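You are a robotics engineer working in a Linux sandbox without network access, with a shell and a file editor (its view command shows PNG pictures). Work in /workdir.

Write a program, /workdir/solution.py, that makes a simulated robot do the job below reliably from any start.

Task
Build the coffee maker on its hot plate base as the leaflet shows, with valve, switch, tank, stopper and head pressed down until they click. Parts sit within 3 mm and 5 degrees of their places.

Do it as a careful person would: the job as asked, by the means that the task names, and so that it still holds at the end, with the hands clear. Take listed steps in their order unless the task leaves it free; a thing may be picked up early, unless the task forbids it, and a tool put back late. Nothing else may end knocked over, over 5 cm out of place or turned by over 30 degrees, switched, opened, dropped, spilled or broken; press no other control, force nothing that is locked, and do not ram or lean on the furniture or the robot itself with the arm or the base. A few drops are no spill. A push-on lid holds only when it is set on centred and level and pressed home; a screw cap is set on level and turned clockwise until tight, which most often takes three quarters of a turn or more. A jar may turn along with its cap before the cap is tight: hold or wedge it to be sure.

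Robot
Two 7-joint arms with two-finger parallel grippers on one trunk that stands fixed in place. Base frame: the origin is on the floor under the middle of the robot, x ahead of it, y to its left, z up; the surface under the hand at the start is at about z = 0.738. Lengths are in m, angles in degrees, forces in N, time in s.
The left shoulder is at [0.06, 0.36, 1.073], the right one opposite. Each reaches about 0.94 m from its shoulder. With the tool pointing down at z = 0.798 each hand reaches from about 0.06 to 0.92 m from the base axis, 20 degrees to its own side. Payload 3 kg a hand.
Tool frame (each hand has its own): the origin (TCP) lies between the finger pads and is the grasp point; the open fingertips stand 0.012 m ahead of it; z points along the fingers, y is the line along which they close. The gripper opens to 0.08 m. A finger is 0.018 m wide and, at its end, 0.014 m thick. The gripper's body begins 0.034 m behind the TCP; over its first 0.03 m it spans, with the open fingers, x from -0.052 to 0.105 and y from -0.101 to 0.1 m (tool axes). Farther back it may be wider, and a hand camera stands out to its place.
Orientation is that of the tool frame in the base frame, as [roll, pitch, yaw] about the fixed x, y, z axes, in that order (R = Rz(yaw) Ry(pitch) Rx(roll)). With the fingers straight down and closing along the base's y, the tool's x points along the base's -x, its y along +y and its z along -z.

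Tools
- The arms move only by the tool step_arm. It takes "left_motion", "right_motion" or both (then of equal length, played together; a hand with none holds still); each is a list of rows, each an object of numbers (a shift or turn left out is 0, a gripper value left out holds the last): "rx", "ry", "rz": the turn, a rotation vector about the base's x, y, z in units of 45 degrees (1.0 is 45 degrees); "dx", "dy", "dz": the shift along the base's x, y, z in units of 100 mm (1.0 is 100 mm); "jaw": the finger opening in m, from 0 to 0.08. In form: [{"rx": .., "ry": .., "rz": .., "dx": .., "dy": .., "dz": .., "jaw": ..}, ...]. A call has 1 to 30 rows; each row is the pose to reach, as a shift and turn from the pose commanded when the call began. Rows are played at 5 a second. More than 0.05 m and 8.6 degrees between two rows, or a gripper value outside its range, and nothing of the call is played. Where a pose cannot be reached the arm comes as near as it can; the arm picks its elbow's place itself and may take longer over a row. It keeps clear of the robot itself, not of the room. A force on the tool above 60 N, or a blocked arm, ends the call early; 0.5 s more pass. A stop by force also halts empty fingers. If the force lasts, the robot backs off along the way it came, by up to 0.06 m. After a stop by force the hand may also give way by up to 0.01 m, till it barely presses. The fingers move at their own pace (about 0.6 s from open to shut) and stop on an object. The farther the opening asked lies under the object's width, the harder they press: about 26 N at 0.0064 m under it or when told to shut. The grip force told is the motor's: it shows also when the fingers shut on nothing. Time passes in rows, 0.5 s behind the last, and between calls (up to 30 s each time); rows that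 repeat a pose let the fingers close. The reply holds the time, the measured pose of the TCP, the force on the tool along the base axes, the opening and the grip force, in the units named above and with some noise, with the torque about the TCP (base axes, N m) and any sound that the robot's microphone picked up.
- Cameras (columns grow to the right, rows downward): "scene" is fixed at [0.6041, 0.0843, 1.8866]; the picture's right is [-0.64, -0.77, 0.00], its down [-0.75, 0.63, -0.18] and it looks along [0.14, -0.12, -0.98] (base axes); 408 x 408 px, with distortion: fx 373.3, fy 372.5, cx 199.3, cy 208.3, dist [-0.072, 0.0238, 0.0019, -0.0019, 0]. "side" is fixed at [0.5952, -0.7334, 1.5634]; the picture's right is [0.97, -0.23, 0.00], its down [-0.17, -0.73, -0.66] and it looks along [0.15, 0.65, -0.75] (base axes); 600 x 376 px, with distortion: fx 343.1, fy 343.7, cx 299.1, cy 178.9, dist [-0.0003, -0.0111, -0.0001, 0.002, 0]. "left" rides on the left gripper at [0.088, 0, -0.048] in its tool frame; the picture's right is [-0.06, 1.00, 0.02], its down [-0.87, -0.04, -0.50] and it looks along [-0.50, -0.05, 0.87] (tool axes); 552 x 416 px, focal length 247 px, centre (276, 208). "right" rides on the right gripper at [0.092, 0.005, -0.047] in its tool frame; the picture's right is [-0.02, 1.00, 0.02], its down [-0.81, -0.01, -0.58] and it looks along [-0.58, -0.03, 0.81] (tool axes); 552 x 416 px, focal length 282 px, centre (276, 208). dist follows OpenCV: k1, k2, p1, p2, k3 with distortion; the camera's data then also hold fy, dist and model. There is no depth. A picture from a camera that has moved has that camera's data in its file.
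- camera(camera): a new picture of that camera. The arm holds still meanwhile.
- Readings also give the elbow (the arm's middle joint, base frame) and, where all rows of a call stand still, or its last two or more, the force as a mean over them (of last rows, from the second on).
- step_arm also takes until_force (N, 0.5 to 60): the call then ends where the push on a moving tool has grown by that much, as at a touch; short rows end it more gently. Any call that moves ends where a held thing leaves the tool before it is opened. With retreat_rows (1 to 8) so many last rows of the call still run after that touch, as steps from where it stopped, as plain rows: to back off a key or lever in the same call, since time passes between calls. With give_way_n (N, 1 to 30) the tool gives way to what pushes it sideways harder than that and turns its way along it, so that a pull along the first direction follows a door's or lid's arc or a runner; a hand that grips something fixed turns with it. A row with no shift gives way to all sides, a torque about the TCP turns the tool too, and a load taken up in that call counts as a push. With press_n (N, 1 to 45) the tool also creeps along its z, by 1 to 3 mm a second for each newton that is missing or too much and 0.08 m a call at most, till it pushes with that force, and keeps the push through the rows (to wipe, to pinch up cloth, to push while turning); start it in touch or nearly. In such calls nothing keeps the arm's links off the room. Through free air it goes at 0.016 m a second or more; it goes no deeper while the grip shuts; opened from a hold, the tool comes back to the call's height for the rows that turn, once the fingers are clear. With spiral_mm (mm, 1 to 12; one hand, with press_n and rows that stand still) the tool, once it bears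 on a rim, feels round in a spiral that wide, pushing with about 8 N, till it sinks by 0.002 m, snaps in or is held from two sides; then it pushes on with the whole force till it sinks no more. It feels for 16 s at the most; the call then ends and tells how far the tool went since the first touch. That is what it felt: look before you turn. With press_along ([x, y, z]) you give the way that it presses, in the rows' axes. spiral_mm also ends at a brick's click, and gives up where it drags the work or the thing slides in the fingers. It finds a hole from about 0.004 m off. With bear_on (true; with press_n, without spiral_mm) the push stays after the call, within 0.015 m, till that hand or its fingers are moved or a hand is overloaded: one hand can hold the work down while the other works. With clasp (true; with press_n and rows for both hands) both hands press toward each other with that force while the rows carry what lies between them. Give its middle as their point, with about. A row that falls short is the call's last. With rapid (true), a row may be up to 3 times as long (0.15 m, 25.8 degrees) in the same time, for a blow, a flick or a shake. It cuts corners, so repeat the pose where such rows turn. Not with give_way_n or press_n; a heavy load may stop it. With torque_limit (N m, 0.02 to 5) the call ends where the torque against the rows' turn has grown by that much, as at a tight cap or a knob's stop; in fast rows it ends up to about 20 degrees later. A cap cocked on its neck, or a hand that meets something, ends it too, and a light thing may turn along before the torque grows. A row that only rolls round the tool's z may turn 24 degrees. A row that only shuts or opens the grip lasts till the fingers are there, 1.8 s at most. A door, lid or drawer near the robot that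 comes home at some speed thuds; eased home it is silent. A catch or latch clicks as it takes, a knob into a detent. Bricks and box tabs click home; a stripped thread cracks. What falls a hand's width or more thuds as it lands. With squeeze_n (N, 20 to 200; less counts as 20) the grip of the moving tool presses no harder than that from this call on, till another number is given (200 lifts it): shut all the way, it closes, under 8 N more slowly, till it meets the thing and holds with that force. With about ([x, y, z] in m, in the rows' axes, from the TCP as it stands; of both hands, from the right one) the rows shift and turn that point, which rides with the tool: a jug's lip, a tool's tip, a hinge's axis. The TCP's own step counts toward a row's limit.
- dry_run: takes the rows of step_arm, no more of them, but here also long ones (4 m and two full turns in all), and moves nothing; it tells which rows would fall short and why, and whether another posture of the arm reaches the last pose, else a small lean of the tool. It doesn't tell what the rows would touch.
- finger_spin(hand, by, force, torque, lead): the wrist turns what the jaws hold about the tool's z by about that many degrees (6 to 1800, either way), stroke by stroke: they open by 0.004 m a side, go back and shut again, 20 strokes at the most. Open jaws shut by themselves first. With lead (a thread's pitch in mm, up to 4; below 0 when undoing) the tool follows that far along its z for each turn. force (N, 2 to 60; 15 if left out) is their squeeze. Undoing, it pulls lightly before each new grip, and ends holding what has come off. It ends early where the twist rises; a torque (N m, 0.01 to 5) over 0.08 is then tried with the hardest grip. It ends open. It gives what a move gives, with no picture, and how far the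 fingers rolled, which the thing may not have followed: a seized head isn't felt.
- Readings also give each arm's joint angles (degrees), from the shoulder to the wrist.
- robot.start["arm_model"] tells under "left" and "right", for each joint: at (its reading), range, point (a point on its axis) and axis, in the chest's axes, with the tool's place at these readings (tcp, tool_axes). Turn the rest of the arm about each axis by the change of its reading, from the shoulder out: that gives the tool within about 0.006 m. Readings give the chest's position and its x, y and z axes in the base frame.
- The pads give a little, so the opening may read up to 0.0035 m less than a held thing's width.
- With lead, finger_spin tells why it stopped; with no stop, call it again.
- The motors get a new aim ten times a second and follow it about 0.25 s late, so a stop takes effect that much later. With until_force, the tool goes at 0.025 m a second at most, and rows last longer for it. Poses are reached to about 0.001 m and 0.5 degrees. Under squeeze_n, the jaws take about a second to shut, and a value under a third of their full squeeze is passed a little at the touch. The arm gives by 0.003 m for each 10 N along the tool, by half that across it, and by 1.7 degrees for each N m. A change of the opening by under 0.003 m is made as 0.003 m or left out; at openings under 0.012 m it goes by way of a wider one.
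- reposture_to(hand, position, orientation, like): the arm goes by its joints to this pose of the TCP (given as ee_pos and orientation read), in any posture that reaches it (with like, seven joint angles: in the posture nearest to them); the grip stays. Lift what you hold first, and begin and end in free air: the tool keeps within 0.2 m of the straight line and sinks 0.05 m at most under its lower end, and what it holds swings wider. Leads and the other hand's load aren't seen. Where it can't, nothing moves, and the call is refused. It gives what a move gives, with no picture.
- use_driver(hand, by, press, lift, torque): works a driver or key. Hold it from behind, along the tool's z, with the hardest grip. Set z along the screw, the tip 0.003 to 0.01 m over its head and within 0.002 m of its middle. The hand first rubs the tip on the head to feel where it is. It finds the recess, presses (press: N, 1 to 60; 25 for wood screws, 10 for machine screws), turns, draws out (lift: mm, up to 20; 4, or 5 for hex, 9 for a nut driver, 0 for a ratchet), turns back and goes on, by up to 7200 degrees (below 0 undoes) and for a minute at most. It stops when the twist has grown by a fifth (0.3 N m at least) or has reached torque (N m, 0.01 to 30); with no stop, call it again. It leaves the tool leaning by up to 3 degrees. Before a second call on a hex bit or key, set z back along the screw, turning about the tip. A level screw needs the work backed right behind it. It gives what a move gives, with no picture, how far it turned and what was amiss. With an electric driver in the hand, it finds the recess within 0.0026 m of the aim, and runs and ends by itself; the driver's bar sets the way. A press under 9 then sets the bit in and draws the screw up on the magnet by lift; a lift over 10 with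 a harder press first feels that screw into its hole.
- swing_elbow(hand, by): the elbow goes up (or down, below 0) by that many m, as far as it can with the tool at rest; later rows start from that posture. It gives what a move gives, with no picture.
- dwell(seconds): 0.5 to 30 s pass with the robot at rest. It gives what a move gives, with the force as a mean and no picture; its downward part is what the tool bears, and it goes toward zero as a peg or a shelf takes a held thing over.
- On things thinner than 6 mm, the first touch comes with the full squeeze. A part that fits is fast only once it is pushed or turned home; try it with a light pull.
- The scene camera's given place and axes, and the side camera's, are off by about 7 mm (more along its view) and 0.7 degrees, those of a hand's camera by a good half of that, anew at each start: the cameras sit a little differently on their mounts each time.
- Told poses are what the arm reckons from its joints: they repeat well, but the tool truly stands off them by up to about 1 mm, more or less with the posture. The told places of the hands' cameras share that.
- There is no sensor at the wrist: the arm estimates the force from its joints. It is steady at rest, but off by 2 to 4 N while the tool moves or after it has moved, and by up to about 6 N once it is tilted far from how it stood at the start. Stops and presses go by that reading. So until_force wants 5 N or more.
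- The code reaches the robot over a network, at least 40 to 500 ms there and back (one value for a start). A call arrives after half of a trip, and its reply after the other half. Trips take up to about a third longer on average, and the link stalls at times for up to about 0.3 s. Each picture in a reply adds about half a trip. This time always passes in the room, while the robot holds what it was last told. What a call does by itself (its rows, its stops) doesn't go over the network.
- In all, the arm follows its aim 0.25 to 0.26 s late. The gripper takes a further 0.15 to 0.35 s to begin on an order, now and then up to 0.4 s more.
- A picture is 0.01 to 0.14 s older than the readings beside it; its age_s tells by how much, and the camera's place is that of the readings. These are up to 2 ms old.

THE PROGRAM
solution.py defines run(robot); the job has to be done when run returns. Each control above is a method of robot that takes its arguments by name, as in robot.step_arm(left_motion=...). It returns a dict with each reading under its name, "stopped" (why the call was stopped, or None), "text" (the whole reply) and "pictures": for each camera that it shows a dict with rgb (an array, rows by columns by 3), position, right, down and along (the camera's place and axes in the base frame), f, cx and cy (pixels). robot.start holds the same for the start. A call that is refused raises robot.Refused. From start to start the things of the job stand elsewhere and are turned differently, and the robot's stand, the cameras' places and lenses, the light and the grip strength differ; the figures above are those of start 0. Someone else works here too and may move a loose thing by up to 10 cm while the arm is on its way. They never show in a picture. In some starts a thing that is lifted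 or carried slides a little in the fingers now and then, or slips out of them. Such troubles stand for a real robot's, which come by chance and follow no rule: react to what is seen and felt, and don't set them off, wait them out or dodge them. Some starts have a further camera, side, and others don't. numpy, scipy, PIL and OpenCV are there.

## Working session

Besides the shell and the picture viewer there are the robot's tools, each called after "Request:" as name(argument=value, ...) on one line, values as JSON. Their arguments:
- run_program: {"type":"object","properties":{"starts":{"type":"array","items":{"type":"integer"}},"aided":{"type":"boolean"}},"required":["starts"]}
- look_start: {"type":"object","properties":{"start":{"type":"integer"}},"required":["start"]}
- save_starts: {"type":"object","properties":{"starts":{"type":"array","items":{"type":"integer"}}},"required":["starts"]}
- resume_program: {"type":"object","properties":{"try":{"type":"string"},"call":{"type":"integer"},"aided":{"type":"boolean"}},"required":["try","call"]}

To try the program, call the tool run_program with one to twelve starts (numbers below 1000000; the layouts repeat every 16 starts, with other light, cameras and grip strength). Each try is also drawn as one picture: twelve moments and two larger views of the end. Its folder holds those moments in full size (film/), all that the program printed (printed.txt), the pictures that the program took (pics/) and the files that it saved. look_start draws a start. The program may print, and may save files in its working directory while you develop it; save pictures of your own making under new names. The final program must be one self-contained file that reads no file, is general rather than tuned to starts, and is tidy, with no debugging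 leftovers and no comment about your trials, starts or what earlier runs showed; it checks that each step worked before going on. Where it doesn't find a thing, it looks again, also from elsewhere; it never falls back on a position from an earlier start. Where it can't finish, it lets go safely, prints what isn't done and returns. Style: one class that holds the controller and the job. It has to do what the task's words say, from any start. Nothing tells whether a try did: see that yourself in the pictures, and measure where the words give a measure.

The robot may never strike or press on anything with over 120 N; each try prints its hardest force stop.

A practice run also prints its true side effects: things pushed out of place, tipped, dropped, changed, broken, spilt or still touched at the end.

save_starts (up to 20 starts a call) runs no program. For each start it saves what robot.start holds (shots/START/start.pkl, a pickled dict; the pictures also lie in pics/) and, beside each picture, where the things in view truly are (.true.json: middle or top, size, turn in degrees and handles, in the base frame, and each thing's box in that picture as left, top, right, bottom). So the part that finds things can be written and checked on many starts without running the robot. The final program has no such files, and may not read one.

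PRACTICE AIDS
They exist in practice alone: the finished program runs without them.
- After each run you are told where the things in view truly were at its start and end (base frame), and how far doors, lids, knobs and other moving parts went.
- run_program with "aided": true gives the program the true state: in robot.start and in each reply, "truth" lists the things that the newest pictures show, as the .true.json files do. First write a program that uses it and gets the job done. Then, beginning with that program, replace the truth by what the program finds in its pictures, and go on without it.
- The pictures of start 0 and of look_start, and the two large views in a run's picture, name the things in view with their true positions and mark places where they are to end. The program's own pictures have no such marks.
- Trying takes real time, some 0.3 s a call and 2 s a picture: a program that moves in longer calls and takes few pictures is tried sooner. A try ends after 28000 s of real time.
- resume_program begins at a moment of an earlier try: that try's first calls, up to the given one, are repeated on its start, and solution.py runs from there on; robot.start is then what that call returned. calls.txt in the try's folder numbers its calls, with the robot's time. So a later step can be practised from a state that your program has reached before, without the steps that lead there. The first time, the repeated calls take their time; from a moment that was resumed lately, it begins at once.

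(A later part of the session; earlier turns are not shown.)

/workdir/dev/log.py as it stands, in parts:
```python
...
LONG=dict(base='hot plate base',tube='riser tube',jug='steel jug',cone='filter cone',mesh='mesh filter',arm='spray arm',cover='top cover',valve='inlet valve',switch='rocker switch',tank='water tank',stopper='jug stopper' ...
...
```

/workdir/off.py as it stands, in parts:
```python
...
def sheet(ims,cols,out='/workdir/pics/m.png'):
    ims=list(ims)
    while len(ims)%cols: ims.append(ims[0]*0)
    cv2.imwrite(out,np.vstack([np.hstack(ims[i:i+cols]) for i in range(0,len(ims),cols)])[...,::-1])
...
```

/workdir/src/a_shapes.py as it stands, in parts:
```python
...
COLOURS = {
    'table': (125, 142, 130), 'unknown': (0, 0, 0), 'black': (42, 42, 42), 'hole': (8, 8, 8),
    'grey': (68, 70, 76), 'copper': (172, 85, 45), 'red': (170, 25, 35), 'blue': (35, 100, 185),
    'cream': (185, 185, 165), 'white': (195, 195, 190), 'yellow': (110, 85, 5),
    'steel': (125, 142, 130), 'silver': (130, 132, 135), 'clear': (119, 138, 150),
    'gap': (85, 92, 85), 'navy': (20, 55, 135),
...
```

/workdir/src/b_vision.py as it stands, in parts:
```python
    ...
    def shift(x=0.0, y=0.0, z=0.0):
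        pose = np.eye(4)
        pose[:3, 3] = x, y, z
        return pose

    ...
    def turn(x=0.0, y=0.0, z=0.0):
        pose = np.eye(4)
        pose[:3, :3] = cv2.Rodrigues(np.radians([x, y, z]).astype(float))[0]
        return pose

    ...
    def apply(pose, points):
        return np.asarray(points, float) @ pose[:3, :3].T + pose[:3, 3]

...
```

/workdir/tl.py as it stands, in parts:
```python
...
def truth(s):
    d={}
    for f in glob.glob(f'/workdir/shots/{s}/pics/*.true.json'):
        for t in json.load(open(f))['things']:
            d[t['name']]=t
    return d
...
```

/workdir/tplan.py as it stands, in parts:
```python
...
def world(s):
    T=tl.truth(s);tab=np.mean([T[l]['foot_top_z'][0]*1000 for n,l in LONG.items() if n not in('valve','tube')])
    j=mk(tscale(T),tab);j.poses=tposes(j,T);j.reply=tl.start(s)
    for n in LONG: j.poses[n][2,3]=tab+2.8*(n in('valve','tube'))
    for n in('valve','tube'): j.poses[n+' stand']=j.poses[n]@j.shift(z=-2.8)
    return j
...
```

```bash
cd /workdir && cat src/c_search.py && cat src/d_motion.py
```

```text
    # ------------------------------------------------------------------ searching

    def uncovered(self, view, without):
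        """For a coarse grid of pixels: the rays, and whether they miss the hands and all known things."""
        rows, columns = view.rgb.shape[:2]
        pixels = np.stack(np.meshgrid(np.arange(1.5, columns, 4), np.arange(1.5, rows, 4)), -1)
        rays = self.rays(view, pixels.reshape(-1, 2))
        things = [item for item in [*self.poses.items(), *view.hands] if item[0] not in without]
        free = self.cast(things, self.eye(view)[:3, 3], rays)[0] == TABLE
        return rays.reshape(*pixels.shape[:2], 3), free.reshape(pixels.shape[:2])

    def tints(self, view):
        """The picture's colours measured against the table's, which is its commonest bright tint."""
        if view.tints is None:
            rays, free = self.uncovered(view, ())
            origin = self.eye(view)[:3, 3]
            ground = origin + rays * (self.table - origin[2]) / np.minimum(rays[..., 2:], -1e-3)
            free = free & (np.abs(ground[..., :2] - (760, 50)) < (180, 500)).all(-1)
            colours = cv2.resize(view.rgb, free.shape[::-1], interpolation=cv2.INTER_AREA)[free] + 1
            table = np.array(COLOURS['table'], np.float32)
            if len(colours) > 50:
                colours = colours[colours[:, 1] > 0.7 * np.percentile(colours[:, 1], 75)]
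                colours = colours[::1 + len(colours) // 500]
                hues = np.log(colours[:, ::2] / colours[:, 1:2])
                alike = np.linalg.norm(hues[:, None] - hues, axis=2) < 0.025
                table = np.median(colours[alike[alike.sum(1).argmax()]], axis=0)
            logs = np.log(cv2.blur(view.rgb, (3, 3)) / table * 0.85 + 0.15)
            view.tints = np.dstack([logs.mean(2), logs[..., 0] - logs[..., 1], logs[..., 2] - logs[..., 1]])
        return view.tints

    def sweep(self, views, colour, area, heights, without):
        """For each cell of level grids, how far the views agree (0 to 1) that it has the colour."""
        (x0, x1), (y0, y1) = area
        size = int((x1 - x0) / CELL), int((y1 - y0) / CELL)
        sums = np.zeros((len(heights), size[1], size[0], 2), np.float32) + np.float32([-0.7, 0.3])
        mean, spread = np.float32(TINTS[colour])
        for view in views:
            likeness = np.exp(-0.5 * (((self.tints(view) - mean) / spread) ** 4).sum(2))
            free = cv2.resize(self.uncovered(view, without)[1].astype(np.float32), likeness.shape[::-1])
            votes = np.dstack([np.log(0.1 + 0.9 * likeness) * free, free])
            lens = np.array([[view.f, 0, view.centre[0]], [0, view.f, view.centre[1]], [0, 0, 1]])
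            for level, z in zip(sums, heights):
                cells = np.array([[CELL, 0, x0], [0, CELL, y0], [0, 0, z], [0, 0, 1]])
                level += cv2.warpPerspective(votes, lens @ inv(self.eye(view))[:3] @ cells, size,
                                             flags=cv2.WARP_INVERSE_MAP | cv2.INTER_LINEAR)
        return np.exp(sums[..., 0] / sums[..., 1])

    def candidates(self, name, views, area, rest, turns, count):
        """The likeliest poses of a thing that lies like `rest`: its colour within it, and not around it."""
        model = self.models[name]
        body, cloud = self.apply(rest, model.body), self.apply(rest, model.cloud)
        low, high = body[:, 2].min(), body[:, 2].max()
        heights = np.linspace(high - 1, low + 0.3 * (high - low), int(np.clip((high - low) / 15, 1, 4)))
        half = int(np.linalg.norm(cloud[:, :2], axis=1).max() / CELL) + 7
        wide = np.add(area, (-half * CELL, half * CELL))
        grids = self.sweep(views, model.main, wide, heights, (name, name + ' stand'))
        level = np.abs(body[:, 2:] - heights).argmin(1)

        def footprint(points, turn, grow):
            image = np.zeros((2 * half + 1,) * 2, np.float32)
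            cells = np.rint(self.apply(self.turn(z=turn), points) / CELL).astype(int) + half
            image[cells[:, 1], cells[:, 0]] = 1
            image = cv2.morphologyEx(image, cv2.MORPH_CLOSE, np.ones((3, 3)))
            return cv2.dilate(image, cv2.getStructuringElement(cv2.MORPH_ELLIPSE, (2 * grow + 1,) * 2))

        scores = np.zeros((len(turns), *grids.shape[1:]), np.float32)
        for score, turn in zip(scores, turns):
            ring = footprint(body, turn, 5) - footprint(body, turn, 2)
            for number, grid in enumerate(grids):
                inside = footprint(body[level == number], turn, 0)
                score += cv2.filter2D(grid, -1, inside / max(inside.sum(), 1) - ring / ring.sum()) / len(grids)
        scores, found = scores[:, half:-half, half:-half], []
        for _ in range(count):
            number, y, x = np.unravel_index(scores.argmax(), scores.shape)
            pose = self.shift(area[0][0] + x * CELL, area[1][0] + y * CELL) @ self.turn(z=turns[number]) @ rest
            found.append(Record(pose=pose, tint=scores.max()))
            near = np.abs((np.subtract(turns, turns[number]) + 180) % 360 - 180) < 35
            scores[near, max(y - 7, 0):y + 8, max(x - 7, 0):x + 8] = -1
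        return found

    def search(self, name, views, area=BENCH, rest=None):
        """The best fit of a thing anywhere in an area of the table."""
        if rest is None:
            rest = self.shift(z=self.table + STAND_FLOOR * (name + ' stand' in SHAPES))
        spins = name in PARTS and PARTS[name].round and abs(rest[2, 2]) > 0.99
        found = self.candidates(name, views, area, rest, [0] if spins else np.arange(0, 360, 6), 4)
        best = None
        for guess in found:
            if guess.tint >= min(0.6 * found[0].tint, found[0].tint):
                fitted = self.fit({name: guess.pose}, views, (6, 6, 0, 0, 0, 0 if spins else 6))
                fitted.tint = guess.tint
                if best is None or fitted.score + 0.5 * fitted.tint > best.score + 0.5 * best.tint:
                    best = fitted
        return best

    # ------------------------------------------------------------------ the robot

    def call(self, control, **arguments):
        reply = getattr(self.robot, control)(**arguments)
        if 'left_ee_pos' in reply:
            self.reply = reply
        self.clicked |= any(sound in str(reply.get('heard')) for sound in ('snap', 'click'))
        return reply

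    def tool(self, hand):
        pose = self.shift(*np.asarray(self.reply[hand + '_ee_pos']) * 1000)
        pose[:3, :3] = Rotation.from_euler('xyz', self.reply[hand + '_orientation'], degrees=True).as_matrix()
        return pose

    def width(self, hand):
        return self.reply[hand + '_width'] * 1000

    def force(self, hand):
        return np.asarray(self.reply.get(hand + '_mean force', self.reply[hand + '_wrist_force']), float)

    def look(self, hand):
        return self.make_view(hand, self.call('camera', camera=hand)['pictures'][hand])

    def play(self, hand, poses, jaw=None, **options):
        """Plays tool poses as rows and keeps track of the commanded pose; tells whether they all ran."""
        for first in range(0, len(poses), 30):
            start, rows, batch = self.aims[hand], [], poses[first:first + 30]
            for pose in batch:
                numbers = np.r_[(pose - start)[:3, 3] / 100, self.rotation(pose @ inv(start)) / 45]
                rows.append(dict(zip(('dx', 'dy', 'dz', 'rx', 'ry', 'rz'), numbers.round(6).tolist())))
                if jaw is not None:
                    rows[-1]['jaw'] = float(np.clip(jaw, 0, 80)) / 1000
            stopped = self.call('step_arm', **{hand + '_motion': rows}, **options)['stopped']
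            self.aims[hand] = self.tool(hand) if stopped or 'measured one' in self.reply['text'] else batch[-1]
            if stopped and "row's line" in stopped:
                line = np.linspace([start] + batch[:-1], batch, 50).reshape(-1, 4, 4)
                self.aims[hand] = line[np.linalg.norm((line - self.tool(hand))[:, :3, 3], axis=1).argmin()]
            if stopped:
                return False
        return True

    def twist(self, hand, tool):
        """The hand's turn about the vertical, counted so that it never passes the wrist's stop."""
        heading = np.degrees(np.arctan2(*(tool[:3, 3] - self.shoulders[hand])[1::-1]))
        middle = heading - 45 * SIDES[hand]
        turn = np.degrees(np.arctan2(-tool[1, 0] - tool[0, 1], tool[1, 1] - tool[0, 0]))
        return middle + (turn - middle + 180) % 360 - 180

    def between(self, hand, start, goal, step, eased=True):
        """Poses on the straight way to a goal, at most `step` mm and 7.5 degrees apart."""
        twist = self.twist(hand, goal) - self.twist(hand, start)
        lean = self.rotation(goal @ inv(self.turn(z=twist) @ start))
        way = (goal - start)[:3, 3]
        count = int(np.ceil(max(np.linalg.norm(way) / step, np.hypot(twist, np.linalg.norm(lean)) / 7.2, 0.1)))
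        paces = np.convolve(np.ones(count), np.ones(min(count + 1, 3) if eased else 1))
        poses = []
        for share in np.cumsum(paces) / paces.sum():
            poses.append(self.turn(*share * lean) @ self.turn(z=share * twist) @ start)
            poses[-1][:3, 3] = start[:3, 3] + share * way
        return poses

    def move(self, hand, *goals, step=40, hold=1, **options):
        stops = [self.aims[hand], *goals]
        poses = [pose for a, b in zip(stops, goals) for pose in self.between(hand, a, b, step)]
        return self.play(hand, poses + poses[-1:] * hold, **options)

    def lower(self, hand, goal, steps=3):
        """Comes down onto a pose in short steps, each of which takes out what the arm is off by."""
        drop = self.aims[hand][2, 3] - goal[2, 3]
        shift, turn = np.zeros(3), np.zeros(3)
        for height in np.linspace(min(drop, 2.5 * steps), 0, steps + 1)[1:]:
            aim = self.turn(*turn) @ goal
            aim[:3, 3] = goal[:3, 3] + shift + height * UP
            if not self.move(hand, aim, step=5, until_force=8):
                return False
            shift += 0.7 * ((goal - self.tool(hand))[:3, 3] + height * UP)
            turn += 0.5 * self.rotation(goal @ inv(self.tool(hand)))
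        return True

    def rise(self, hand, height, **options):
        return self.move(hand, self.shift(z=height) @ self.aims[hand], **{'step': 12, **options})

    def set_jaw(self, hand, opening, **options):
        return self.play(hand, [self.aims[hand]] * 3, jaw=opening, **options)

    def press(self, hand, limit=50, travel=14):
        """Pushes straight down, harder step by step, till a click or the limit; then eases off."""
        start, idle = self.aims[hand], self.force(hand)
        inward = self.unit((self.shoulders[hand] - start[:3, 3]) * (1, 1, 0))
        push = np.zeros(3)
        while not self.clicked and push[2] < limit - 3 and start[2, 3] - self.tool(hand)[2, 3] < travel:
            depth = 0.33 * min(15, limit - push[2] + 2)
            way = depth * (0.15 * inward - UP) + push * (0.12, 0.12, 0)
            if not self.move(hand, self.shift(*way) @ self.aims[hand], step=2, hold=2):
                break
            push = self.force(hand) - idle
        self.move(hand, self.shift(z=self.tool(hand)[2, 3] - start[2, 3]) @ start, step=6)

    def rest_pose(self, hand):
        return self.shift(470, 420 * SIDES[hand], self.table + 370) @ DOWN

    def park(self, hand):
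        """Takes the hand to its own side and puts the arm in its resting posture."""
        rest = self.rest_pose(hand)
        if np.linalg.norm((self.tool(hand) - rest)[:3, 3]) > 10:
            self.travel(hand, rest)
            self.call('reposture_to', hand=hand, position=(rest[:3, 3] / 1000).tolist(),
                      orientation=[180, 0, 180], like=REST_JOINTS)
            self.aims[hand] = self.tool(hand)

    def travel(self, hand, goal, **options):
        route = self.route(hand, self.aims[hand], goal)
        if route is None:
            raise Setback('no free way for the hand')
        if not self.move(hand, *route, step=30 if self.held else 42, **options):
            raise Setback(self.reply['stopped'])

    # ------------------------------------------------------------------ planning

    def posture(self, hand, tools):
        """Wrist and elbow for tool poses, with the elbow up, and the strain; above 1 is out of reach."""
        tools = np.reshape(tools, (-1, 4, 4))
        back, ahead, shoulder = tools[:, :3, 0], tools[:, :3, 2], self.shoulders[hand]

        def across(vectors, axes):
            return self.unit(vectors - axes * (vectors * axes).sum(-1, keepdims=True))

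        def angle(a, b):
            return np.degrees(np.arccos(np.clip((a * b).sum(1), -1, 1)))

        flange = tools[:, :3, 3] - HAND_LENGTH * ahead
        offset = across((flange - shoulder) * (1, 1, 0), ahead)
        for _ in range(12):
            wrist = flange - WRIST_OFFSET * offset
            span = np.linalg.norm(wrist - shoulder, axis=1, keepdims=True)
            line = (wrist - shoulder) / span
            dip = np.arccos(np.clip((FOREARM ** 2 + span ** 2 - UPPER_ARM ** 2) / (2 * FOREARM * span), -1, 1))
            elbow_line, axis = (line * np.cos(a) - across(UP, line) * np.sin(a)
                                for a in (dip, dip + np.radians(FOREARM_BEND)))
            offset = self.unit(offset + 0.8 * across(axis, ahead))
        roll = angle(across(-ahead, axis), across(UP, axis))
        spin = np.degrees(np.arctan2((np.cross(offset, back) * ahead).sum(1), -(offset * back).sum(1)))
        spin = np.abs((spin * SIDES[hand] + 225) % 360 - 180)
        strain = np.max([(span[:, 0] - 640) / 68, (400 - span[:, 0]) / 100, (45 - angle(axis, ahead)) / 31,
                         (roll - 30) / 65, (spin - 100) / 54, 0 * roll], axis=0)
        return Record(flange=flange, wrist=wrist, elbow=wrist - FOREARM * elbow_line, strain=strain)

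    def obstacles(self, without=(), grain=3.0):
        cloud = np.vstack([self.apply(pose, self.models[name].cloud)
                           for name, pose in self.poses.items() if name not in without] + [np.zeros((1, 3))])
        cells = np.floor(cloud / grain).astype(np.int64) @ (1 << 40, 1 << 20, 1)
        return cloud[np.unique(cells, return_index=True)[1]].astype(np.float32)

    @staticmethod
    def gap(points, boxes):
        """The least distance from points to boxes (low, high); below 0 inside."""
        low, high = boxes[:, :3].min(0) - 40, boxes[:, 3:].max(0) + 40
        points = points[((points > low) & (points < high)).all(1), None]
        outside = np.maximum(boxes[:, :3] - points, points - boxes[:, 3:])
        return (np.linalg.norm(np.maximum(outside, 0), axis=2) + np.minimum(outside.max(2), 0)).min(initial=40.0)

    def hand_gap(self, points, opening):
        """How near the fingers and, less a margin, the palm come to points in the tool's frame."""
        beside = np.c_[points[:, 0], np.abs(points[:, 1]) - opening / 2, points[:, 2]]
        return min(self.gap(beside, self.models['finger'].boxes[:, 1:]),
                   self.gap(points, self.models['palm'].boxes[:, 1:]) - 1)

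    def clearance(self, hand, tool, opening, cloud, load=None):
        """How near the hand, its load and the forearm come to the cloud, and the palm to the table."""
        arm = self.posture(hand, tool)
        cloud = cloud[np.abs(cloud - arm.flange).max(1) < 400]
        local = self.apply(inv(tool), cloud)
        palm = self.models['palm'].boxes
        lowest = np.minimum(palm[:, 1:4] * tool[2, :3], palm[:, 4:] * tool[2, :3]).sum(1).min() + tool[2, 3]
        gaps = [self.hand_gap(local, opening), lowest - self.table - 3, arm.wrist[0, 2] - self.table - 85]
        high = cloud[cloud[:, 2] > arm.wrist[0, 2] - 125]
        for point in np.linspace(arm.wrist[0], arm.elbow[0], 9)[:5]:
            gaps.append(np.linalg.norm(high - point, axis=1).min(initial=200) - 80)
        if load:
            model = self.models[load.name]
            gaps.append(self.gap(self.apply(inv(load.pose), local), np.r_[model.low, model.high][None]))
        return min(gaps)

    def route(self, hand, start, goal):
        """Stops on a free way between two poses: straight if it can be, else higher and nearer the robot."""
        load = self.held if self.held and self.held.hand == hand else None
        cloud, opening = self.obstacles(grain=9.0), self.width(hand)
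        ends = [(end[:3, 3], self.clearance(hand, end, opening, cloud, load) - 3) for end in (start, goal)]
        limit = max(1.05, self.posture(hand, [start, goal]).strain.max() + 0.03)

        def via(end, lift, pull):
            inward = self.unit((self.shoulders[hand] - end[:3, 3]) * (1, 1, 0))
            return self.shift(*pull * inward + UP * max(0, lift - end[2, 3])) @ end

        def free(stops, margin):
            poses = [pose for a, b in zip([start] + stops, stops) for pose in self.between(hand, a, b, 20, False)]
            return self.posture(hand, poses).strain.max() < limit and all(
                self.clearance(hand, pose, opening, cloud, load)
                > min(margin, *(gap + 0.15 * np.linalg.norm((pose[:3, 3] - at)[:2]) for at, gap in ends))
                for pose in poses[2::3] + poses[1::3] + poses[::3])

        lifts = min(start[2, 3], goal[2, 3]) + np.arange(0, 400, 40)
        routes = [[goal]] + [[via(start, lift, a), via(goal, lift, b), goal]
                             for lift, a, b in product(lifts, (0, 50, 120, -60), (0, 50, 120, -60))]
        routes.sort(key=lambda stops: np.linalg.norm(np.diff([p[:3, 3] for p in [start] + stops], axis=0), axis=1).sum())
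        return next((stops for margin in (25, 10) for stops in routes if free(stops, margin)), None)

    def grips(self, name):
        """All ways to hold a part: the tool's pose in the part's frame, the width, the opening and a cost."""
        part, found = PARTS[name], []
        for x, y, floor, turn, width, most, cost in part.grips:
            width *= self.scale
            opening = min(80, max(13, width + 10))
            for lean, flip in product(range(-most, most + 1, 5), (0, 180)):
                pose = self.turn(z=turn + flip) @ self.turn(y=lean) @ DOWN
                depth = TIP * np.cos(np.radians(lean)) + 9 * abs(np.sin(np.radians(lean)))
                overlap = self.models[name].high[2] - floor * self.scale
                pose[:3, 3] = np.array([x, y, floor]) * self.scale + UP * depth
                pose[:2, 3] -= pose[:2, 2] * np.clip(TIP - overlap, 0, 3)
                if self.hand_gap(self.apply(inv(pose), self.models[name].cloud), opening) > -1.5:
                    found += [Record(pose=self.turn(z=a) @ pose, width=width, opening=opening, kind=len(found),
                                     cost=cost + (lean / 20) ** 2)
                              for a in (range(0, 360, 15) if part.round else (0,))]
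        return found

    def rate(self, hand, grip, pose, lift, cloud):
        """The cost of holding a part at a pose by a grip and of lifting it from there."""
        tools = [self.shift(z=z) @ pose @ grip.pose for z in np.linspace(0, lift, 2 + int(lift / 60))]
        strain = self.posture(hand, tools).strain.max()
        if strain > 1 or tools[0][2, 2] > -0.3:
            return np.inf
        gap = min(self.clearance(hand, tool, grip.opening, cloud) for tool in tools)
        if gap < 1:
            return np.inf
        return 4 * strain ** 3 + 12 / gap + abs(self.twist(hand, tools[0])) / 180

    def plan(self, name, source, target):
        """The best hand and grip to bring a part from one pose to another; a round part may end turned."""
        cloud, grips = self.obstacles(without=[name]), self.grips(name)
        best = Record(cost=np.inf)
        kinds = {}
        for grip in sorted(grips, key=lambda grip: grip.cost):
            kinds.setdefault(grip.kind, []).append(grip)
        for alike, hand in product(kinds.values(), SIDES):
            if alike[0].cost + 0.6 > best.cost:
                break
            picks = [self.rate(hand, grip, source, 60, cloud) for grip in alike]
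            if alike[0].cost + min(picks) < best.cost:
                places = [self.rate(hand, grip, target, PARTS[name].entry + 30, cloud) for grip in alike]
                cost = alike[0].cost + min(picks) + min(places)
                if cost < best.cost:
                    best = Record(cost=cost, hand=hand, pick=alike[np.argmin(picks)], place=alike[np.argmin(places)])
        return best

    def seat(self, name):
        """Where a part belongs, from the pose of the part that carries it."""
        part = PARTS[name]
        pose = self.poses[part.on] @ self.shift(*np.array(part.at) * self.scale)
        if part.on in PARTS and PARTS[part.on].round:
            pose[:3, :3] = self.poses[PARTS[part.on].on][:3, :3]
        return pose
```

```bash
cd /workdir && cat dev/log.py dev/x1.py dev/x2.py && cat off.py t5.py tplan.py rv.py crop.py rep.py && ls runs shots
```

```text
import pickle,time,traceback
np.set_printoptions(precision=2,suppress=True,linewidth=200)
LONG=dict(base='hot plate base',tube='riser tube',jug='steel jug',cone='filter cone',mesh='mesh filter',arm='spray arm',cover='top cover',valve='inlet valve',switch='rocker switch',tank='water tank',stopper='jug stopper',head='brew head')
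def f1(v): return '['+' '.join('%.1f'%a for a in np.ravel(v))+']'
class Logged(CoffeeMakerJob):
    def __init__(s,robot):
        s.n=0;s.out=open('log.txt','w');s.full=open('texts.txt','w');s.truth={t['name']:t for t in robot.start.get('truth',[])};s.t0=time.process_time();s.states={}
        robot.start.setdefault('arm_model',{h:{'point':[[.06,.36*g,0]]} for h,g in SIDES.items()})
        super().__init__(robot);s.resumed='RESUME' in globals()
        if s.resumed:
            import base64,zlib
            s.n=RESUME[0];vars(s).update({k:pickle.loads(v) for k,v in pickle.loads(zlib.decompress(base64.b64decode(RESUME[1]))).items()});s.set_scale(s.scale)
    def log(s,*a): print(*a,file=s.out,flush=True)
    def six(s,p): return f1(np.r_[p[:3,3],s.rotation(p)])
    def call(s,control,**a):
        s.states[s.n]={k:pickle.dumps(v) for k,v in vars(s).items() if k in('poses','mounts','scale','table','built','held','brackets','aims')}
        s.states[s.n]['reply']=pickle.dumps({k:v for k,v in s.reply.items() if k!='pictures'})
        r=super().call(control,**a);s.n+=1
        print(s.n,control,r['text'],file=s.full,flush=True)
        for t in r.get('truth',[]): s.truth[t['name']]=t
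        h=a.get('hand') or ('left' if 'left_motion' in a else 'right')
        extra={k:v for k,v in r.items() if not k.startswith(('left','right','chest')) and k not in('text','time','pictures','truth') and v}
        if 'stopped' in extra: extra['stopped']=extra['stopped'].split('): ',1)[-1].replace('the force on the tool changed by as much as was asked','TOUCH').split('; the commanded')[0]
        if control=='camera': s.log('  #%d cam'%s.n,a['camera'],extra or '')
        elif control=='dry_run': s.log('  #%d dry'%s.n,extra)
        else:
            rows=a.get(h+'_motion',[{}])
            s.log('  #%d'%s.n,control[:4],h[0],len(rows),f1([rows[-1].get(k,0)*100 for k in('dx','dy','dz')]),{k:v for k,v in a.items() if 'motion' not in k and control=='step_arm'} or '','->',f1(s.tool(h)[:3,3]),'F',f1(s.force(h)),'w%.1f'%s.width(h),'g%.0f'%r[h+'_finger_force'],'q',*[int(q) for q in r[h+'_joint angles'][2:]],extra or '')
        return r
    def dump(s): pickle.dump(s.states,open('states.pkl','wb'))
    def true_pose(s,n):
        t=s.truth[LONG[n]];c=s.models[n].centre
        return s.shift(*np.array(t['centre'])*1000)@s.turn(z=t['yaw'])@s.shift(*-c)
inv=np.linalg.inv
class X(Logged):
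    def survey(s):
        V=[]
        for h in SIDES: s.park(h)
        s.call('camera',camera='scene')
        for h,sg in(('left',-1),('right',1)):
            for p,yaw,tilt in [((680,-160,1050),-70,0),((620,-20,1030),0,10),((700,-80,1030),90,0),((700,0,1020),170,-20)]:
                s.move(h,s.shift(p[0],p[1]*sg+120*(sg<0),p[2])@s.turn(y=tilt)@s.turn(z=yaw*sg)@DOWN);V.append(s.look(h))
            s.park(h)
        s.set_scale(s.truth[LONG['base']]['size'][0]/.211);s.table=s.truth[LONG['base']]['foot_top_z'][0]*1000
        for n in LONG:
            s.poses[n]=s.true_pose(n);s.poses[n][2,3]=s.table+2.8*(n in('valve','tube'))
        for n in('valve','tube'): s.poses[n+' stand']=s.poses[n]@s.shift(z=-2.8)
        s.calibrate(V,[],(24,24,12,6,3));t=s.table
        f=s.calibrate(V,list(LONG),(6,4,3,2,1.5,1.5))
        s.log('cal',f,s.scale,s.table,t,[s.six(m) for m in s.mounts.values()])
    def machine(s,v):
        f=s.fit({n:s.poses[n] for n in s.built},[v],(2,2,0,0,0,1));s.log('machine %.2f'%f.score,f.count,s.six(inv(s.poses['base'])@f.pose))
        if f.score>.4: s.poses.update(f.poses)
    def inhand(s,v):
        H=s.held;f=s.fit({H.name:v.tool@H.pose},[v],(1,.3,1,1,3,1),frame=v.tool)
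        s.log('inhand %.2f'%f.score,f.count,s.six(inv(v.tool)@f.pose@inv(H.pose)))
        if f.score>.4: H.pose=inv(v.tool)@f.pose
    def where(s,tag):
        H=s.held;e=inv(s.seat(H.name))@s.tool(H.hand)@H.pose;s.log(tag,s.six(e),s.clicked);return e[2,3]
    def pick(s,n):
        P=PARTS[n];p=s.plan(n,s.poses[n],s.seat(n));h=p.hand;s.log('=====',n,h,p.cost)
        s.park('left' if h=='right' else 'right')
        for z in(60,25):
            g=s.shift(z=z)@s.poses[n]@p.pick.pose
            (s.travel if z==60 else s.move)(h,g,jaw=max(50,p.pick.opening));v=s.look(h)
            t=s.true_pose(n)
            if np.linalg.norm((t-s.poses[n])[:2,3])>4:
                s.log('MOVED',s.six(t),s.six(s.poses[n]));t[2,3]=s.table;s.poses[n]=t;return s.pick(n)
            f=s.fit({n:s.poses[n]},[v],(3,3,0,0,0,0 if P.round else 3));s.log('pre %.2f'%f.score,f.count,s.six(inv(s.poses[n])@f.pose));s.poses[n]=f.pose
        g=s.poses[n]@p.pick.pose
        s.set_jaw(h,p.pick.opening);s.move(h,s.shift(z=22)@g);s.lower(h,g,2);s.log('at',s.six(inv(g)@s.tool(h)))
        s.set_jaw(h,0);s.log('width',s.width(h),p.pick.width)
        s.held=Record(hand=h,name=n,pose=inv(s.tool(h))@s.poses.pop(n)@p.pick.pose@inv(p.place.pose),opening=p.pick.opening)
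        s.rise(h,60);s.inhand(s.look(h))
    def bring(s):
        H=s.held;h=H.hand;n=H.name;P=PARTS[n]
        s.travel(h,s.seat(n)@s.shift(z=P.entry+30)@inv(H.pose));v=s.look(h);s.machine(v);s.inhand(v)
        s.move(h,s.seat(n)@s.shift(z=P.entry+10)@inv(H.pose),step=8);v=s.look(h);s.machine(v);s.inhand(v)
        s.lower(h,s.seat(n)@s.shift(z=P.entry+3)@inv(H.pose));s.clicked=False
    def insert(s):
        H=s.held;h=H.hand;n=H.name;P=PARTS[n]
        z=s.where('over');s.rise(h,-z-8,step=5 if n=='tank' else 2,until_force=6);z=s.where('touch')
        if z>.6*min(P.entry,16) and n not in('jug','cone','mesh','arm','tank'):
            s.play(h,[s.aims[h]]*3,press_n=12,spiral_mm=3,press_along=[0,0,-1]);s.where('spiral')
        if P.clicks:
            s.press(h);s.where('press')
        s.look(h);s.log('true',s.six(inv(s.seat(n))@s.true_pose(n)))
    def release(s):
        H=s.held;h=H.hand;n=H.name
        g=s.tool(h)@H.pose;s.set_jaw(h,H.opening);s.held=None;s.rise(h,40);s.set_jaw(h,70);v=s.look(h)
        s.move(h,s.tool(h)@s.shift(0,60,-10));w=s.look(h)
        t=s.true_pose(n);g[2,3]=t[2,3];f=s.fit({n:g},[v,w],(3,3,3,3,3,0 if PARTS[n].round else 3))
        s.log('RESULT',n,'%.2f'%f.score,s.six(inv(s.seat(n))@f.pose),'true',s.six(inv(s.seat(n))@t),s.truth[LONG[n]]['tilt'],s.clicked)
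        s.poses[n]=s.seat(n);s.poses[n][:3,3]=f.pose[:3,3];s.built.append(n)
def run(robot):
    s=X(robot)
    try:
        if not s.resumed: s.survey()
        else:
            s.poses['stopper']=s.seat('stopper');s.built.append('stopper')
        for n in [n for n in PARTS if n not in s.built]:
            s.pick(n);s.bring();s.insert();s.release()
    except Exception: traceback.print_exc(file=s.out)
    s.dump();s.out.flush()
def run(robot):
    s=Logged(robot)
    s.rise('right',230,step=30)
    s.move('right',s.shift(520,-60,1100)@s.turn(x=85)@s.turn(z=0)@DOWN)
    s.move('left',s.shift(580,130,1130)@s.turn(x=-70)@DOWN);s.look('left')
    s.move('left',s.shift(600,10,1100)@s.turn(x=-80)@DOWN);s.look('left')
    s.move('left',s.shift(640,-10,1100)@s.turn(x=-80)@DOWN);s.look('left')
    s.move('right',s.shift(520,-80,1130)@s.turn(x=25)@s.turn(z=0)@DOWN);s.look('left')
    s.dump()
import glob,pickle,json,sys,time,numpy as np,cv2
import tl
np.set_printoptions(precision=2,suppress=True,linewidth=170)
SRC=''.join(open(f).read() for f in ['/workdir/src/a_shapes.py','/workdir/src/a2_consts.py']+sorted(glob.glob('/workdir/src/[b-h]_*.py')))
open('/workdir/_lib.py','w').write(SRC)
from _lib import *
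import _lib
LONG=dict(base='hot plate base',tube='riser tube',jug='steel jug',cone='filter cone',mesh='mesh filter',arm='spray arm',cover='top cover',valve='inlet valve',switch='rocker switch',tank='water tank',stopper='jug stopper',head='brew head')
def mk(scale=1.,table=738.):
    j=CoffeeMakerJob.__new__(CoffeeMakerJob);j.mounts={h:np.eye(4) for h in SIDES};j.table=table;j.poses={};j.brackets={};j.held=None;j.shoulders={h:np.array([60,360*s,1073.]) for h,s in SIDES.items()};j.set_scale(scale);return j
def tscale(T):
    r=tl.truth(10);return sum(sum(T[n]['size']) for n in LONG.values())/sum(sum(r[n]['size']) for n in LONG.values())
def tposes(j,T):
    o={}
    for n,l in LONG.items():
        if l not in T: continue
        t=T[l];c=j.models[n].centre
        o[n]=j.shift(*np.array(t['centre'])*1000)@j.turn(z=t['yaw'])@j.shift(-c[0],-c[1],-t['size'][2]*500)
    return o
def overlay(j,v,names,poses=None,k=2,crop=None,size=None):
    poses={**j.poses,**(poses or {})}
    im=((v.rgb/255)**.65*255).astype(np.uint8);o=np.zeros(2)
    if crop:
        px=j.project(v,j.apply(poses[crop],j.models[crop].cloud))[0];px=np.clip(px,0,[551,415])
        c=(px.min(0)+px.max(0))/2;h=np.ptp(px,axis=0).max()/2+12;k=size/2/h;o=c-h
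        im=cv2.warpAffine(im,np.array([[k,0,-o[0]*k],[0,k,-o[1]*k]]),(size,size),flags=cv2.INTER_CUBIC)
    else: im=cv2.warpAffine(im,np.array([[k,0,0],[0,k,0.]]),(int(552*k),int(416*k)),flags=cv2.INTER_CUBIC)
    for n in names:
        e=j.expected_edges(v,n,poses)
        if not len(e.points): continue
        px=j.project(v,e.points)[0];off,d=j.find_edges(v,px,e,2)
        for p,a,b in zip(px,off,d):
            cv2.circle(im,tuple(int(q) for q in (p-o)*k*16),20,(0,255,0) if abs(a)<1.2 and b>.5 else (255,0,255),-1,cv2.LINE_AA,4)
    return im[::-1,::-1].copy()
def sheet(ims,cols,out='/workdir/pics/m.png'):
    ims=list(ims)
    while len(ims)%cols: ims.append(ims[0]*0)
    cv2.imwrite(out,np.vstack([np.hstack(ims[i:i+cols]) for i in range(0,len(ims),cols)])[...,::-1])
def oldview(j,st,h,d):
    j.reply=st;rel=np.linalg.inv(j.make_view(h,st['pictures'][h]).told)@j.tool(h)
    v=j.make_view(h,d);v.tool=v.told@rel;v.hands=[('finger',v.tool@j.turn(z=a)@j.shift(y=40)) for a in(0,180)];return v
def fileviews(j,files,s):
    st=tl.start(s);return [oldview(j,st,'left' if 'left' in f else 'right',tl.Cam(f).d) for f in files]
def surveyviews(j,s):
    st,o=pickle.load(open(f'/workdir/runs/007_start{s}/survey.pkl','rb'))
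    return [oldview(j,st,h,r['pictures'][h]) for h,r in o if h!='scene']
from off import *
S,D=pickle.load(open('ba.pkl','rb'));ims=[]
for s in map(int,sys.argv[2:]):
    j=mk(.99,738.);V=surveyviews(j,s);V=[V[i] for i in(0,2,3,5,6,8,9,11)];t=time.time();o=[]
    c0=j.calibrate(V,[],(24,24,12,6,3))
    for n in['base','head','cover','jug','cone','mesh','stopper','tank','tube','valve','switch','arm','tube stand','valve stand','leaflet','crate']:
        if n=='leaflet': f=j.search(n,V,((780,1100),(-600,600)),j.shift(z=j.table)@j.turn(x=-30))
        elif n=='crate': f=j.search(n,V,((900,1300),(-700,800)))
        else: f=j.search(n,V)
        j.poses[n]=f.pose
        if n=='base': c1=j.calibrate(V,['base'],(12,12,8,8,5,3,3))
        if n in LONG:
            e=inv(D[s][3][n])@j.poses[n];y=0 if n in PARTS and PARTS[n].round else j.yaw(e)
            if n in('cover','mesh','switch'): y=(y+90)%180-90
            o.append('%s %.0f/%.0f'%(n[:3],f.score*100,f.tint*100)+(' BAD%s'%np.r_[e[:2,3],y].round() if np.linalg.norm(e[:2,3])>3 or abs(y)>4 else ''))
        else: o.append('%s %.0f/%.0f'%(n[:3],f.score*100,f.tint*100))
    c2=j.calibrate(V,list(LONG),(4,3,2,2))
    print(s,*o,'cal %.2f %.2f %.2f'%(c0,c1,c2),'%.3f %.1f'%(j.scale-D[s][0],j.table-D[s][1]),'%.0fs'%(time.time()-t),flush=True)
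    ims+=[overlay(j,V[i],['leaflet','crate','tube stand','valve stand'],k=.57) for i in(3,7)]
sheet(ims,6,sys.argv[1])
from off import *
def world(s):
    T=tl.truth(s);tab=np.mean([T[l]['foot_top_z'][0]*1000 for n,l in LONG.items() if n not in('valve','tube')])
    j=mk(tscale(T),tab);j.poses=tposes(j,T);j.reply=tl.start(s)
    for n in LONG: j.poses[n][2,3]=tab+2.8*(n in('valve','tube'))
    for n in('valve','tube'): j.poses[n+' stand']=j.poses[n]@j.shift(z=-2.8)
    return j
if __name__=='__main__':
  for s in map(int,sys.argv[1:]):
    j=world(s);t=time.time();o=[]
    for n in PARTS:
        p=j.plan(n,j.poses[n],j.seat(n))
        if p.cost<99:
            a,b=j.poses[n]@p.pick.pose,j.seat(n)@p.place.pose
            o.append('%s:%s%.0f/%d,%d,%d'%(n[:3],p.hand[0],p.cost,round(180-j.tilt(a)),j.twist(p.hand,a),j.twist(p.hand,b)))
        else: o.append(n[:3]+':NONE')
        j.poses[n]=j.seat(n)
    print(s,*o,'%.0fs'%(time.time()-t),flush=True)
from off import *
import os,re
class Run:
    def __init__(s,r):
        s.d=glob.glob(f'/workdir/runs/{r}')[0];s.S=pickle.load(open(s.d+'/states.pkl','rb'))
        cams=[int(l.split()[0]) for l in open(s.d+'/calls.txt') if l.strip().endswith('camera')]
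        fs=sorted((f for f in glob.glob(s.d+'/pics/*.png') if not os.path.basename(f).startswith('000')),key=lambda f:int(os.path.basename(f).split('_')[0]))
        s.files=dict(zip(cams[::-1],fs[::-1]))
    def job(s,n):
        d={k:pickle.loads(v) for k,v in s.S[min(n,max(s.S))].items()};j=mk(d['scale']);vars(j).update(d);return j
    def view(s,j,n):
        f=s.files[n];r=j.reply;j.reply=pickle.loads(s.S[n-1]['reply']);v=j.make_view('left' if 'left' in f else 'right',tl.Cam(f).d);j.reply=r;return v
if __name__=='__main__':
    R=Run(sys.argv[1]);k=float(sys.argv[2]);ims=[]
    for a in sys.argv[4:]:
        n=int(a.rstrip('r'));j=R.job(n);v=R.view(j,n)
        if j.held: j.poses[j.held.name]=j.tool(j.held.hand)@j.held.pose
        im=overlay(j,v,[] if a.endswith('r') else list(j.poses),k=k);cv2.putText(im,str(n),(3,14),0,.5,(255,255,0),1);ims.append(im)
    sheet(ims,int(sys.argv[3]))
from rv import *
# crop.py RUN size cols n:name[:r] ...
R=Run(sys.argv[1]);ims=[]
for a in sys.argv[4:]:
    n,name,*raw=a.split(':');n=int(n);j=R.job(n);v=R.view(j,n)
    if j.held: j.poses[j.held.name]=v.tool@j.held.pose if v.camera==j.held.hand else j.tool(j.held.hand)@j.held.pose
    im=overlay(j,v,[] if raw else [name],crop=name,size=int(sys.argv[2]));cv2.putText(im,a,(3,14),0,.5,(255,255,0),1);ims.append(im)
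sheet(ims,int(sys.argv[3]))
def rep(f,*pairs):
    f='/workdir/'+f;s=open(f).read()
    for a,b in zip(pairs[::2],pairs[1::2]):
        assert s.count(a)==1,(s.count(a),a)
        s=s.replace(a,b)
    open(f,'w').write(s)
runs:
002_start10
003_start10
004_start10
006_start10
007_start0
007_start1
007_start11
007_start12
007_start13
007_start2
007_start3
007_start4
007_start5
007_start6
007_start7
007_start8
008_start10
009_start10
010_start10
011_start10
012_start10

shots:
0
1
10
11
12
13
14
15
16
17
18
2
26
3
32
33
4
5
6
7
8
9
```

View /workdir/start0/pics/000_scene.png

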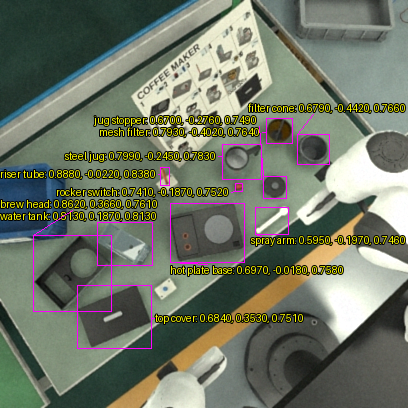

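```bash
cd /workdir && cat tl.py mont.py && python3 -c "
import tl
T=tl.truth(10)
for k,v in T.items(): print(k,{a:b for a,b in v.items() if a not in('name','box')})
" | cut -c1-330; cat src/survey0.py
```

```text
import json,glob,pickle,numpy as np
def truth(s):
    d={}
    for f in glob.glob(f'/workdir/shots/{s}/pics/*.true.json'):
        for t in json.load(open(f))['things']:
            d[t['name']]=t
    return d
def start(s): return pickle.load(open(f'/workdir/shots/{s}/start.pkl','rb'))
import cv2
class Cam:
    def __init__(s,d):
        if isinstance(d,str):
            f=d.replace('.png','');d=json.load(open(f+'.json'));d['rgb']=cv2.imread(f+'.png')[:,:,::-1].copy()
        s.d=d;s.rgb=d['rgb'];s.p=np.array(d['position'],float);s.R=np.array([d['right'],d['down'],d['along']],float)
        s.f=d['f'];s.c=np.array([d['cx'],d['cy']])
    def proj(s,P):
        q=(np.asarray(P,float)-s.p)@s.R.T
        return q[...,:2]/q[...,2:]*s.f+s.c
    def ray(s,uv):
        uv=(np.asarray(uv,float)-s.c)/s.f
        r=np.concatenate([uv,np.ones(uv.shape[:-1]+(1,))],-1)@s.R
        return r/np.linalg.norm(r,axis=-1,keepdims=True)
    def onz(s,uv,z):
        r=s.ray(uv);return s.p+r*((z-s.p[2])/r[...,2:])
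def tri(obs):
    A=np.zeros((3,3));b=np.zeros(3)
    for c,uv in obs:
        r=c.ray(uv);M=np.eye(3)-np.outer(r,r);A+=M;b+=M@c.p
    return np.linalg.solve(A,b)
import sys,cv2,numpy as np
# mont.py out cols scale rot files...
out,cols,sc,rot=sys.argv[1],int(sys.argv[2]),float(sys.argv[3]),int(sys.argv[4])
ims=[]
for f in sys.argv[5:]:
    im=cv2.imread(f)
    if rot: im=im[::-1,::-1]
    if rot==2: im=((im/255.)**.6*255).astype(np.uint8)
    im=cv2.resize(im,None,fx=sc,fy=sc,interpolation=cv2.INTER_CUBIC if sc>=1 else cv2.INTER_AREA)
    cv2.putText(im,'/'.join(f.split('/')[-3::2]),(3,14),0,.5,(0,255,255),1)
    ims.append(im)
H=max(i.shape[0] for i in ims);W=max(i.shape[1] for i in ims)
ims=[cv2.copyMakeBorder(i,0,H-i.shape[0],0,W-i.shape[1],0) for i in ims]
while len(ims)%cols: ims.append(ims[0]*0)
cv2.imwrite(out,np.vstack([np.hstack(ims[i:i+cols]) for i in range(0,len(ims),cols)]))
hot plate base {'centre': [0.651, 0.054, 0.755], 'size': [0.211, 0.147, 0.04], 'yaw': -90.0, 'tilt': 0, 'foot_top_z': [0.735, 0.775]}
riser tube {'centre': [0.857, 0.046, 0.839], 'size': [0.01, 0.01, 0.201], 'yaw': -89.0, 'tilt': 0, 'foot_top_z': [0.738, 0.94]}
steel jug {'centre': [0.776, -0.159, 0.782], 'size': [0.128, 0.088, 0.093], 'yaw': -79.0, 'tilt': 0, 'foot_top_z': [0.735, 0.828]}
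filter cone {'centre': [0.761, -0.333, 0.764], 'size': [0.104, 0.104, 0.057], 'yaw': -75.0, 'tilt': 0, 'foot_top_z': [0.735, 0.792]}
mesh filter {'centre': [0.619, -0.365, 0.762], 'size': [0.081, 0.081, 0.053], 'yaw': -122.0, 'tilt': 0, 'foot_top_z': [0.735, 0.788]}
spray arm {'centre': [0.578, -0.161, 0.743], 'size': [0.129, 0.027, 0.015], 'yaw': -96.0, 'tilt': 0, 'foot_top_z': [0.735, 0.75]}
top cover {'centre': [0.638, 0.444, 0.748], 'size': [0.198, 0.125, 0.026], 'yaw': -92.0, 'tilt': 0, 'foot_top_z': [0.735, 0.762]}
inlet valve {'centre': [0.599, 0.231, 0.755], 'size': [0.015, 0.015, 0.033], 'yaw': -89.0, 'tilt': 0, 'foot_top_z': [0.738, 0.771]}
rocker switch {'centre': [0.625, -0.11, 0.749], 'size': [0.023, 0.018, 0.028], 'yaw': -105.0, 'tilt': 0, 'foot_top_z': [0.735, 0.764]}
water tank {'centre': [0.746, 0.216, 0.813], 'size': [0.064, 0.121, 0.156], 'yaw': -84.0, 'tilt': 0, 'foot_top_z': [0.735, 0.892]}
jug stopper {'centre': [0.672, -0.2, 0.747], 'size': [0.076, 0.076, 0.023], 'yaw': -72.0, 'tilt': 0, 'foot_top_z': [0.735, 0.758]}
brew head {'centre': [0.806, 0.463, 0.759], 'size': [0.198, 0.125, 0.047], 'yaw': -90.0, 'tilt': 0, 'foot_top_z': [0.735, 0.782]}
leaflet {'centre': [0.96, -0.297, 0.865], 'size': [0.41, 0.188, 0.259], 'yaw': -88.0, 'tilt': 0, 'foot_top_z': [0.735, 0.994]}
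def run(robot):
    x=X(robot); out=[]
    def shot(h):
        r=x.shot(h); out.append((h,r))
    x.move('left',[.5,.42,1.1],DOWN); x.move('right',[.5,-.36,1.1],DOWN)
    shot('scene')
    for h,sg in(('right',1),('left',-1)):
        for p,yaw,tilt in [((.68,-.16,1.05),-70,0),((.6,-.28,1.08),0,15),((.62,-.02,1.03),0,10),((.70,-.08,1.03),90,0),((.70,0,1.02),180,-20),((.76,-.28,1.06),180,-25)]:
            p=np.array(p); p[1]=p[1]*sg+(.12 if sg<0 else 0)
            R=ry(tilt)@rz(yaw*sg)@DOWN
            x.move(h,p,R,hold=2,step=.048,rstep=8.4); shot(h)
        x.move(h,[.6,-.36*sg,1.1],rz(90*sg)@DOWN)
        if sg>0:
            x.last=robot.reposture_to(hand=h,position=[.48,-.38,1.1],orientation=[180,0,180],like=[0,-20,0,135,0,65,0]); x.cmd[h]=x.meas(h)
    pickle.dump((robot.start,out),open('survey.pkl','wb'))
    print(x.last['right_joint angles'])
```

```bash
cd /workdir && cat > lay.py <<'E'
from tplan import *
ims=[]
for s in range(16):
    j=world(s);T=tl.truth(s);im=np.full((290,480,3),255,np.uint8)
    def px(p): return np.c_[240-p[:,1]/2.8+15,290-(p[:,0]-450)/2.8].astype(int)
    for n,p in j.poses.items():
        for q in px(j.apply(p,j.models[n].cloud)): im[np.clip(q[1],0,289),np.clip(q[0],0,479)]=COLOURS[j.models[n].main]
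    for n,t in T.items():
        if n not in LONG.values():
            c=np.array(t['centre'])*1000;h=np.array(t['size'])*500
            q=px(j.apply(j.shift(*c)@j.turn(z=t['yaw']),[(h[0]*a,h[1]*b,0) for a,b in((1,1),(1,-1),(-1,-1),(-1,1))]));cv2.polylines(im,[q],True,(255,0,0))
    for x in(600,700,800,900): cv2.line(im,(0,int(290-(x-450)/2.8)),(8,int(290-(x-450)/2.8)),(0,0,0))
    cv2.putText(im,str(s),(12,14),0,.5,(0,0,255),1);cv2.rectangle(im,(0,0),(479,289),(0,0,0));ims.append(im)
sheet(ims,4)
E
export OMP_NUM_THREADS=1; python3 lay.py
```

```text
(no output)
```

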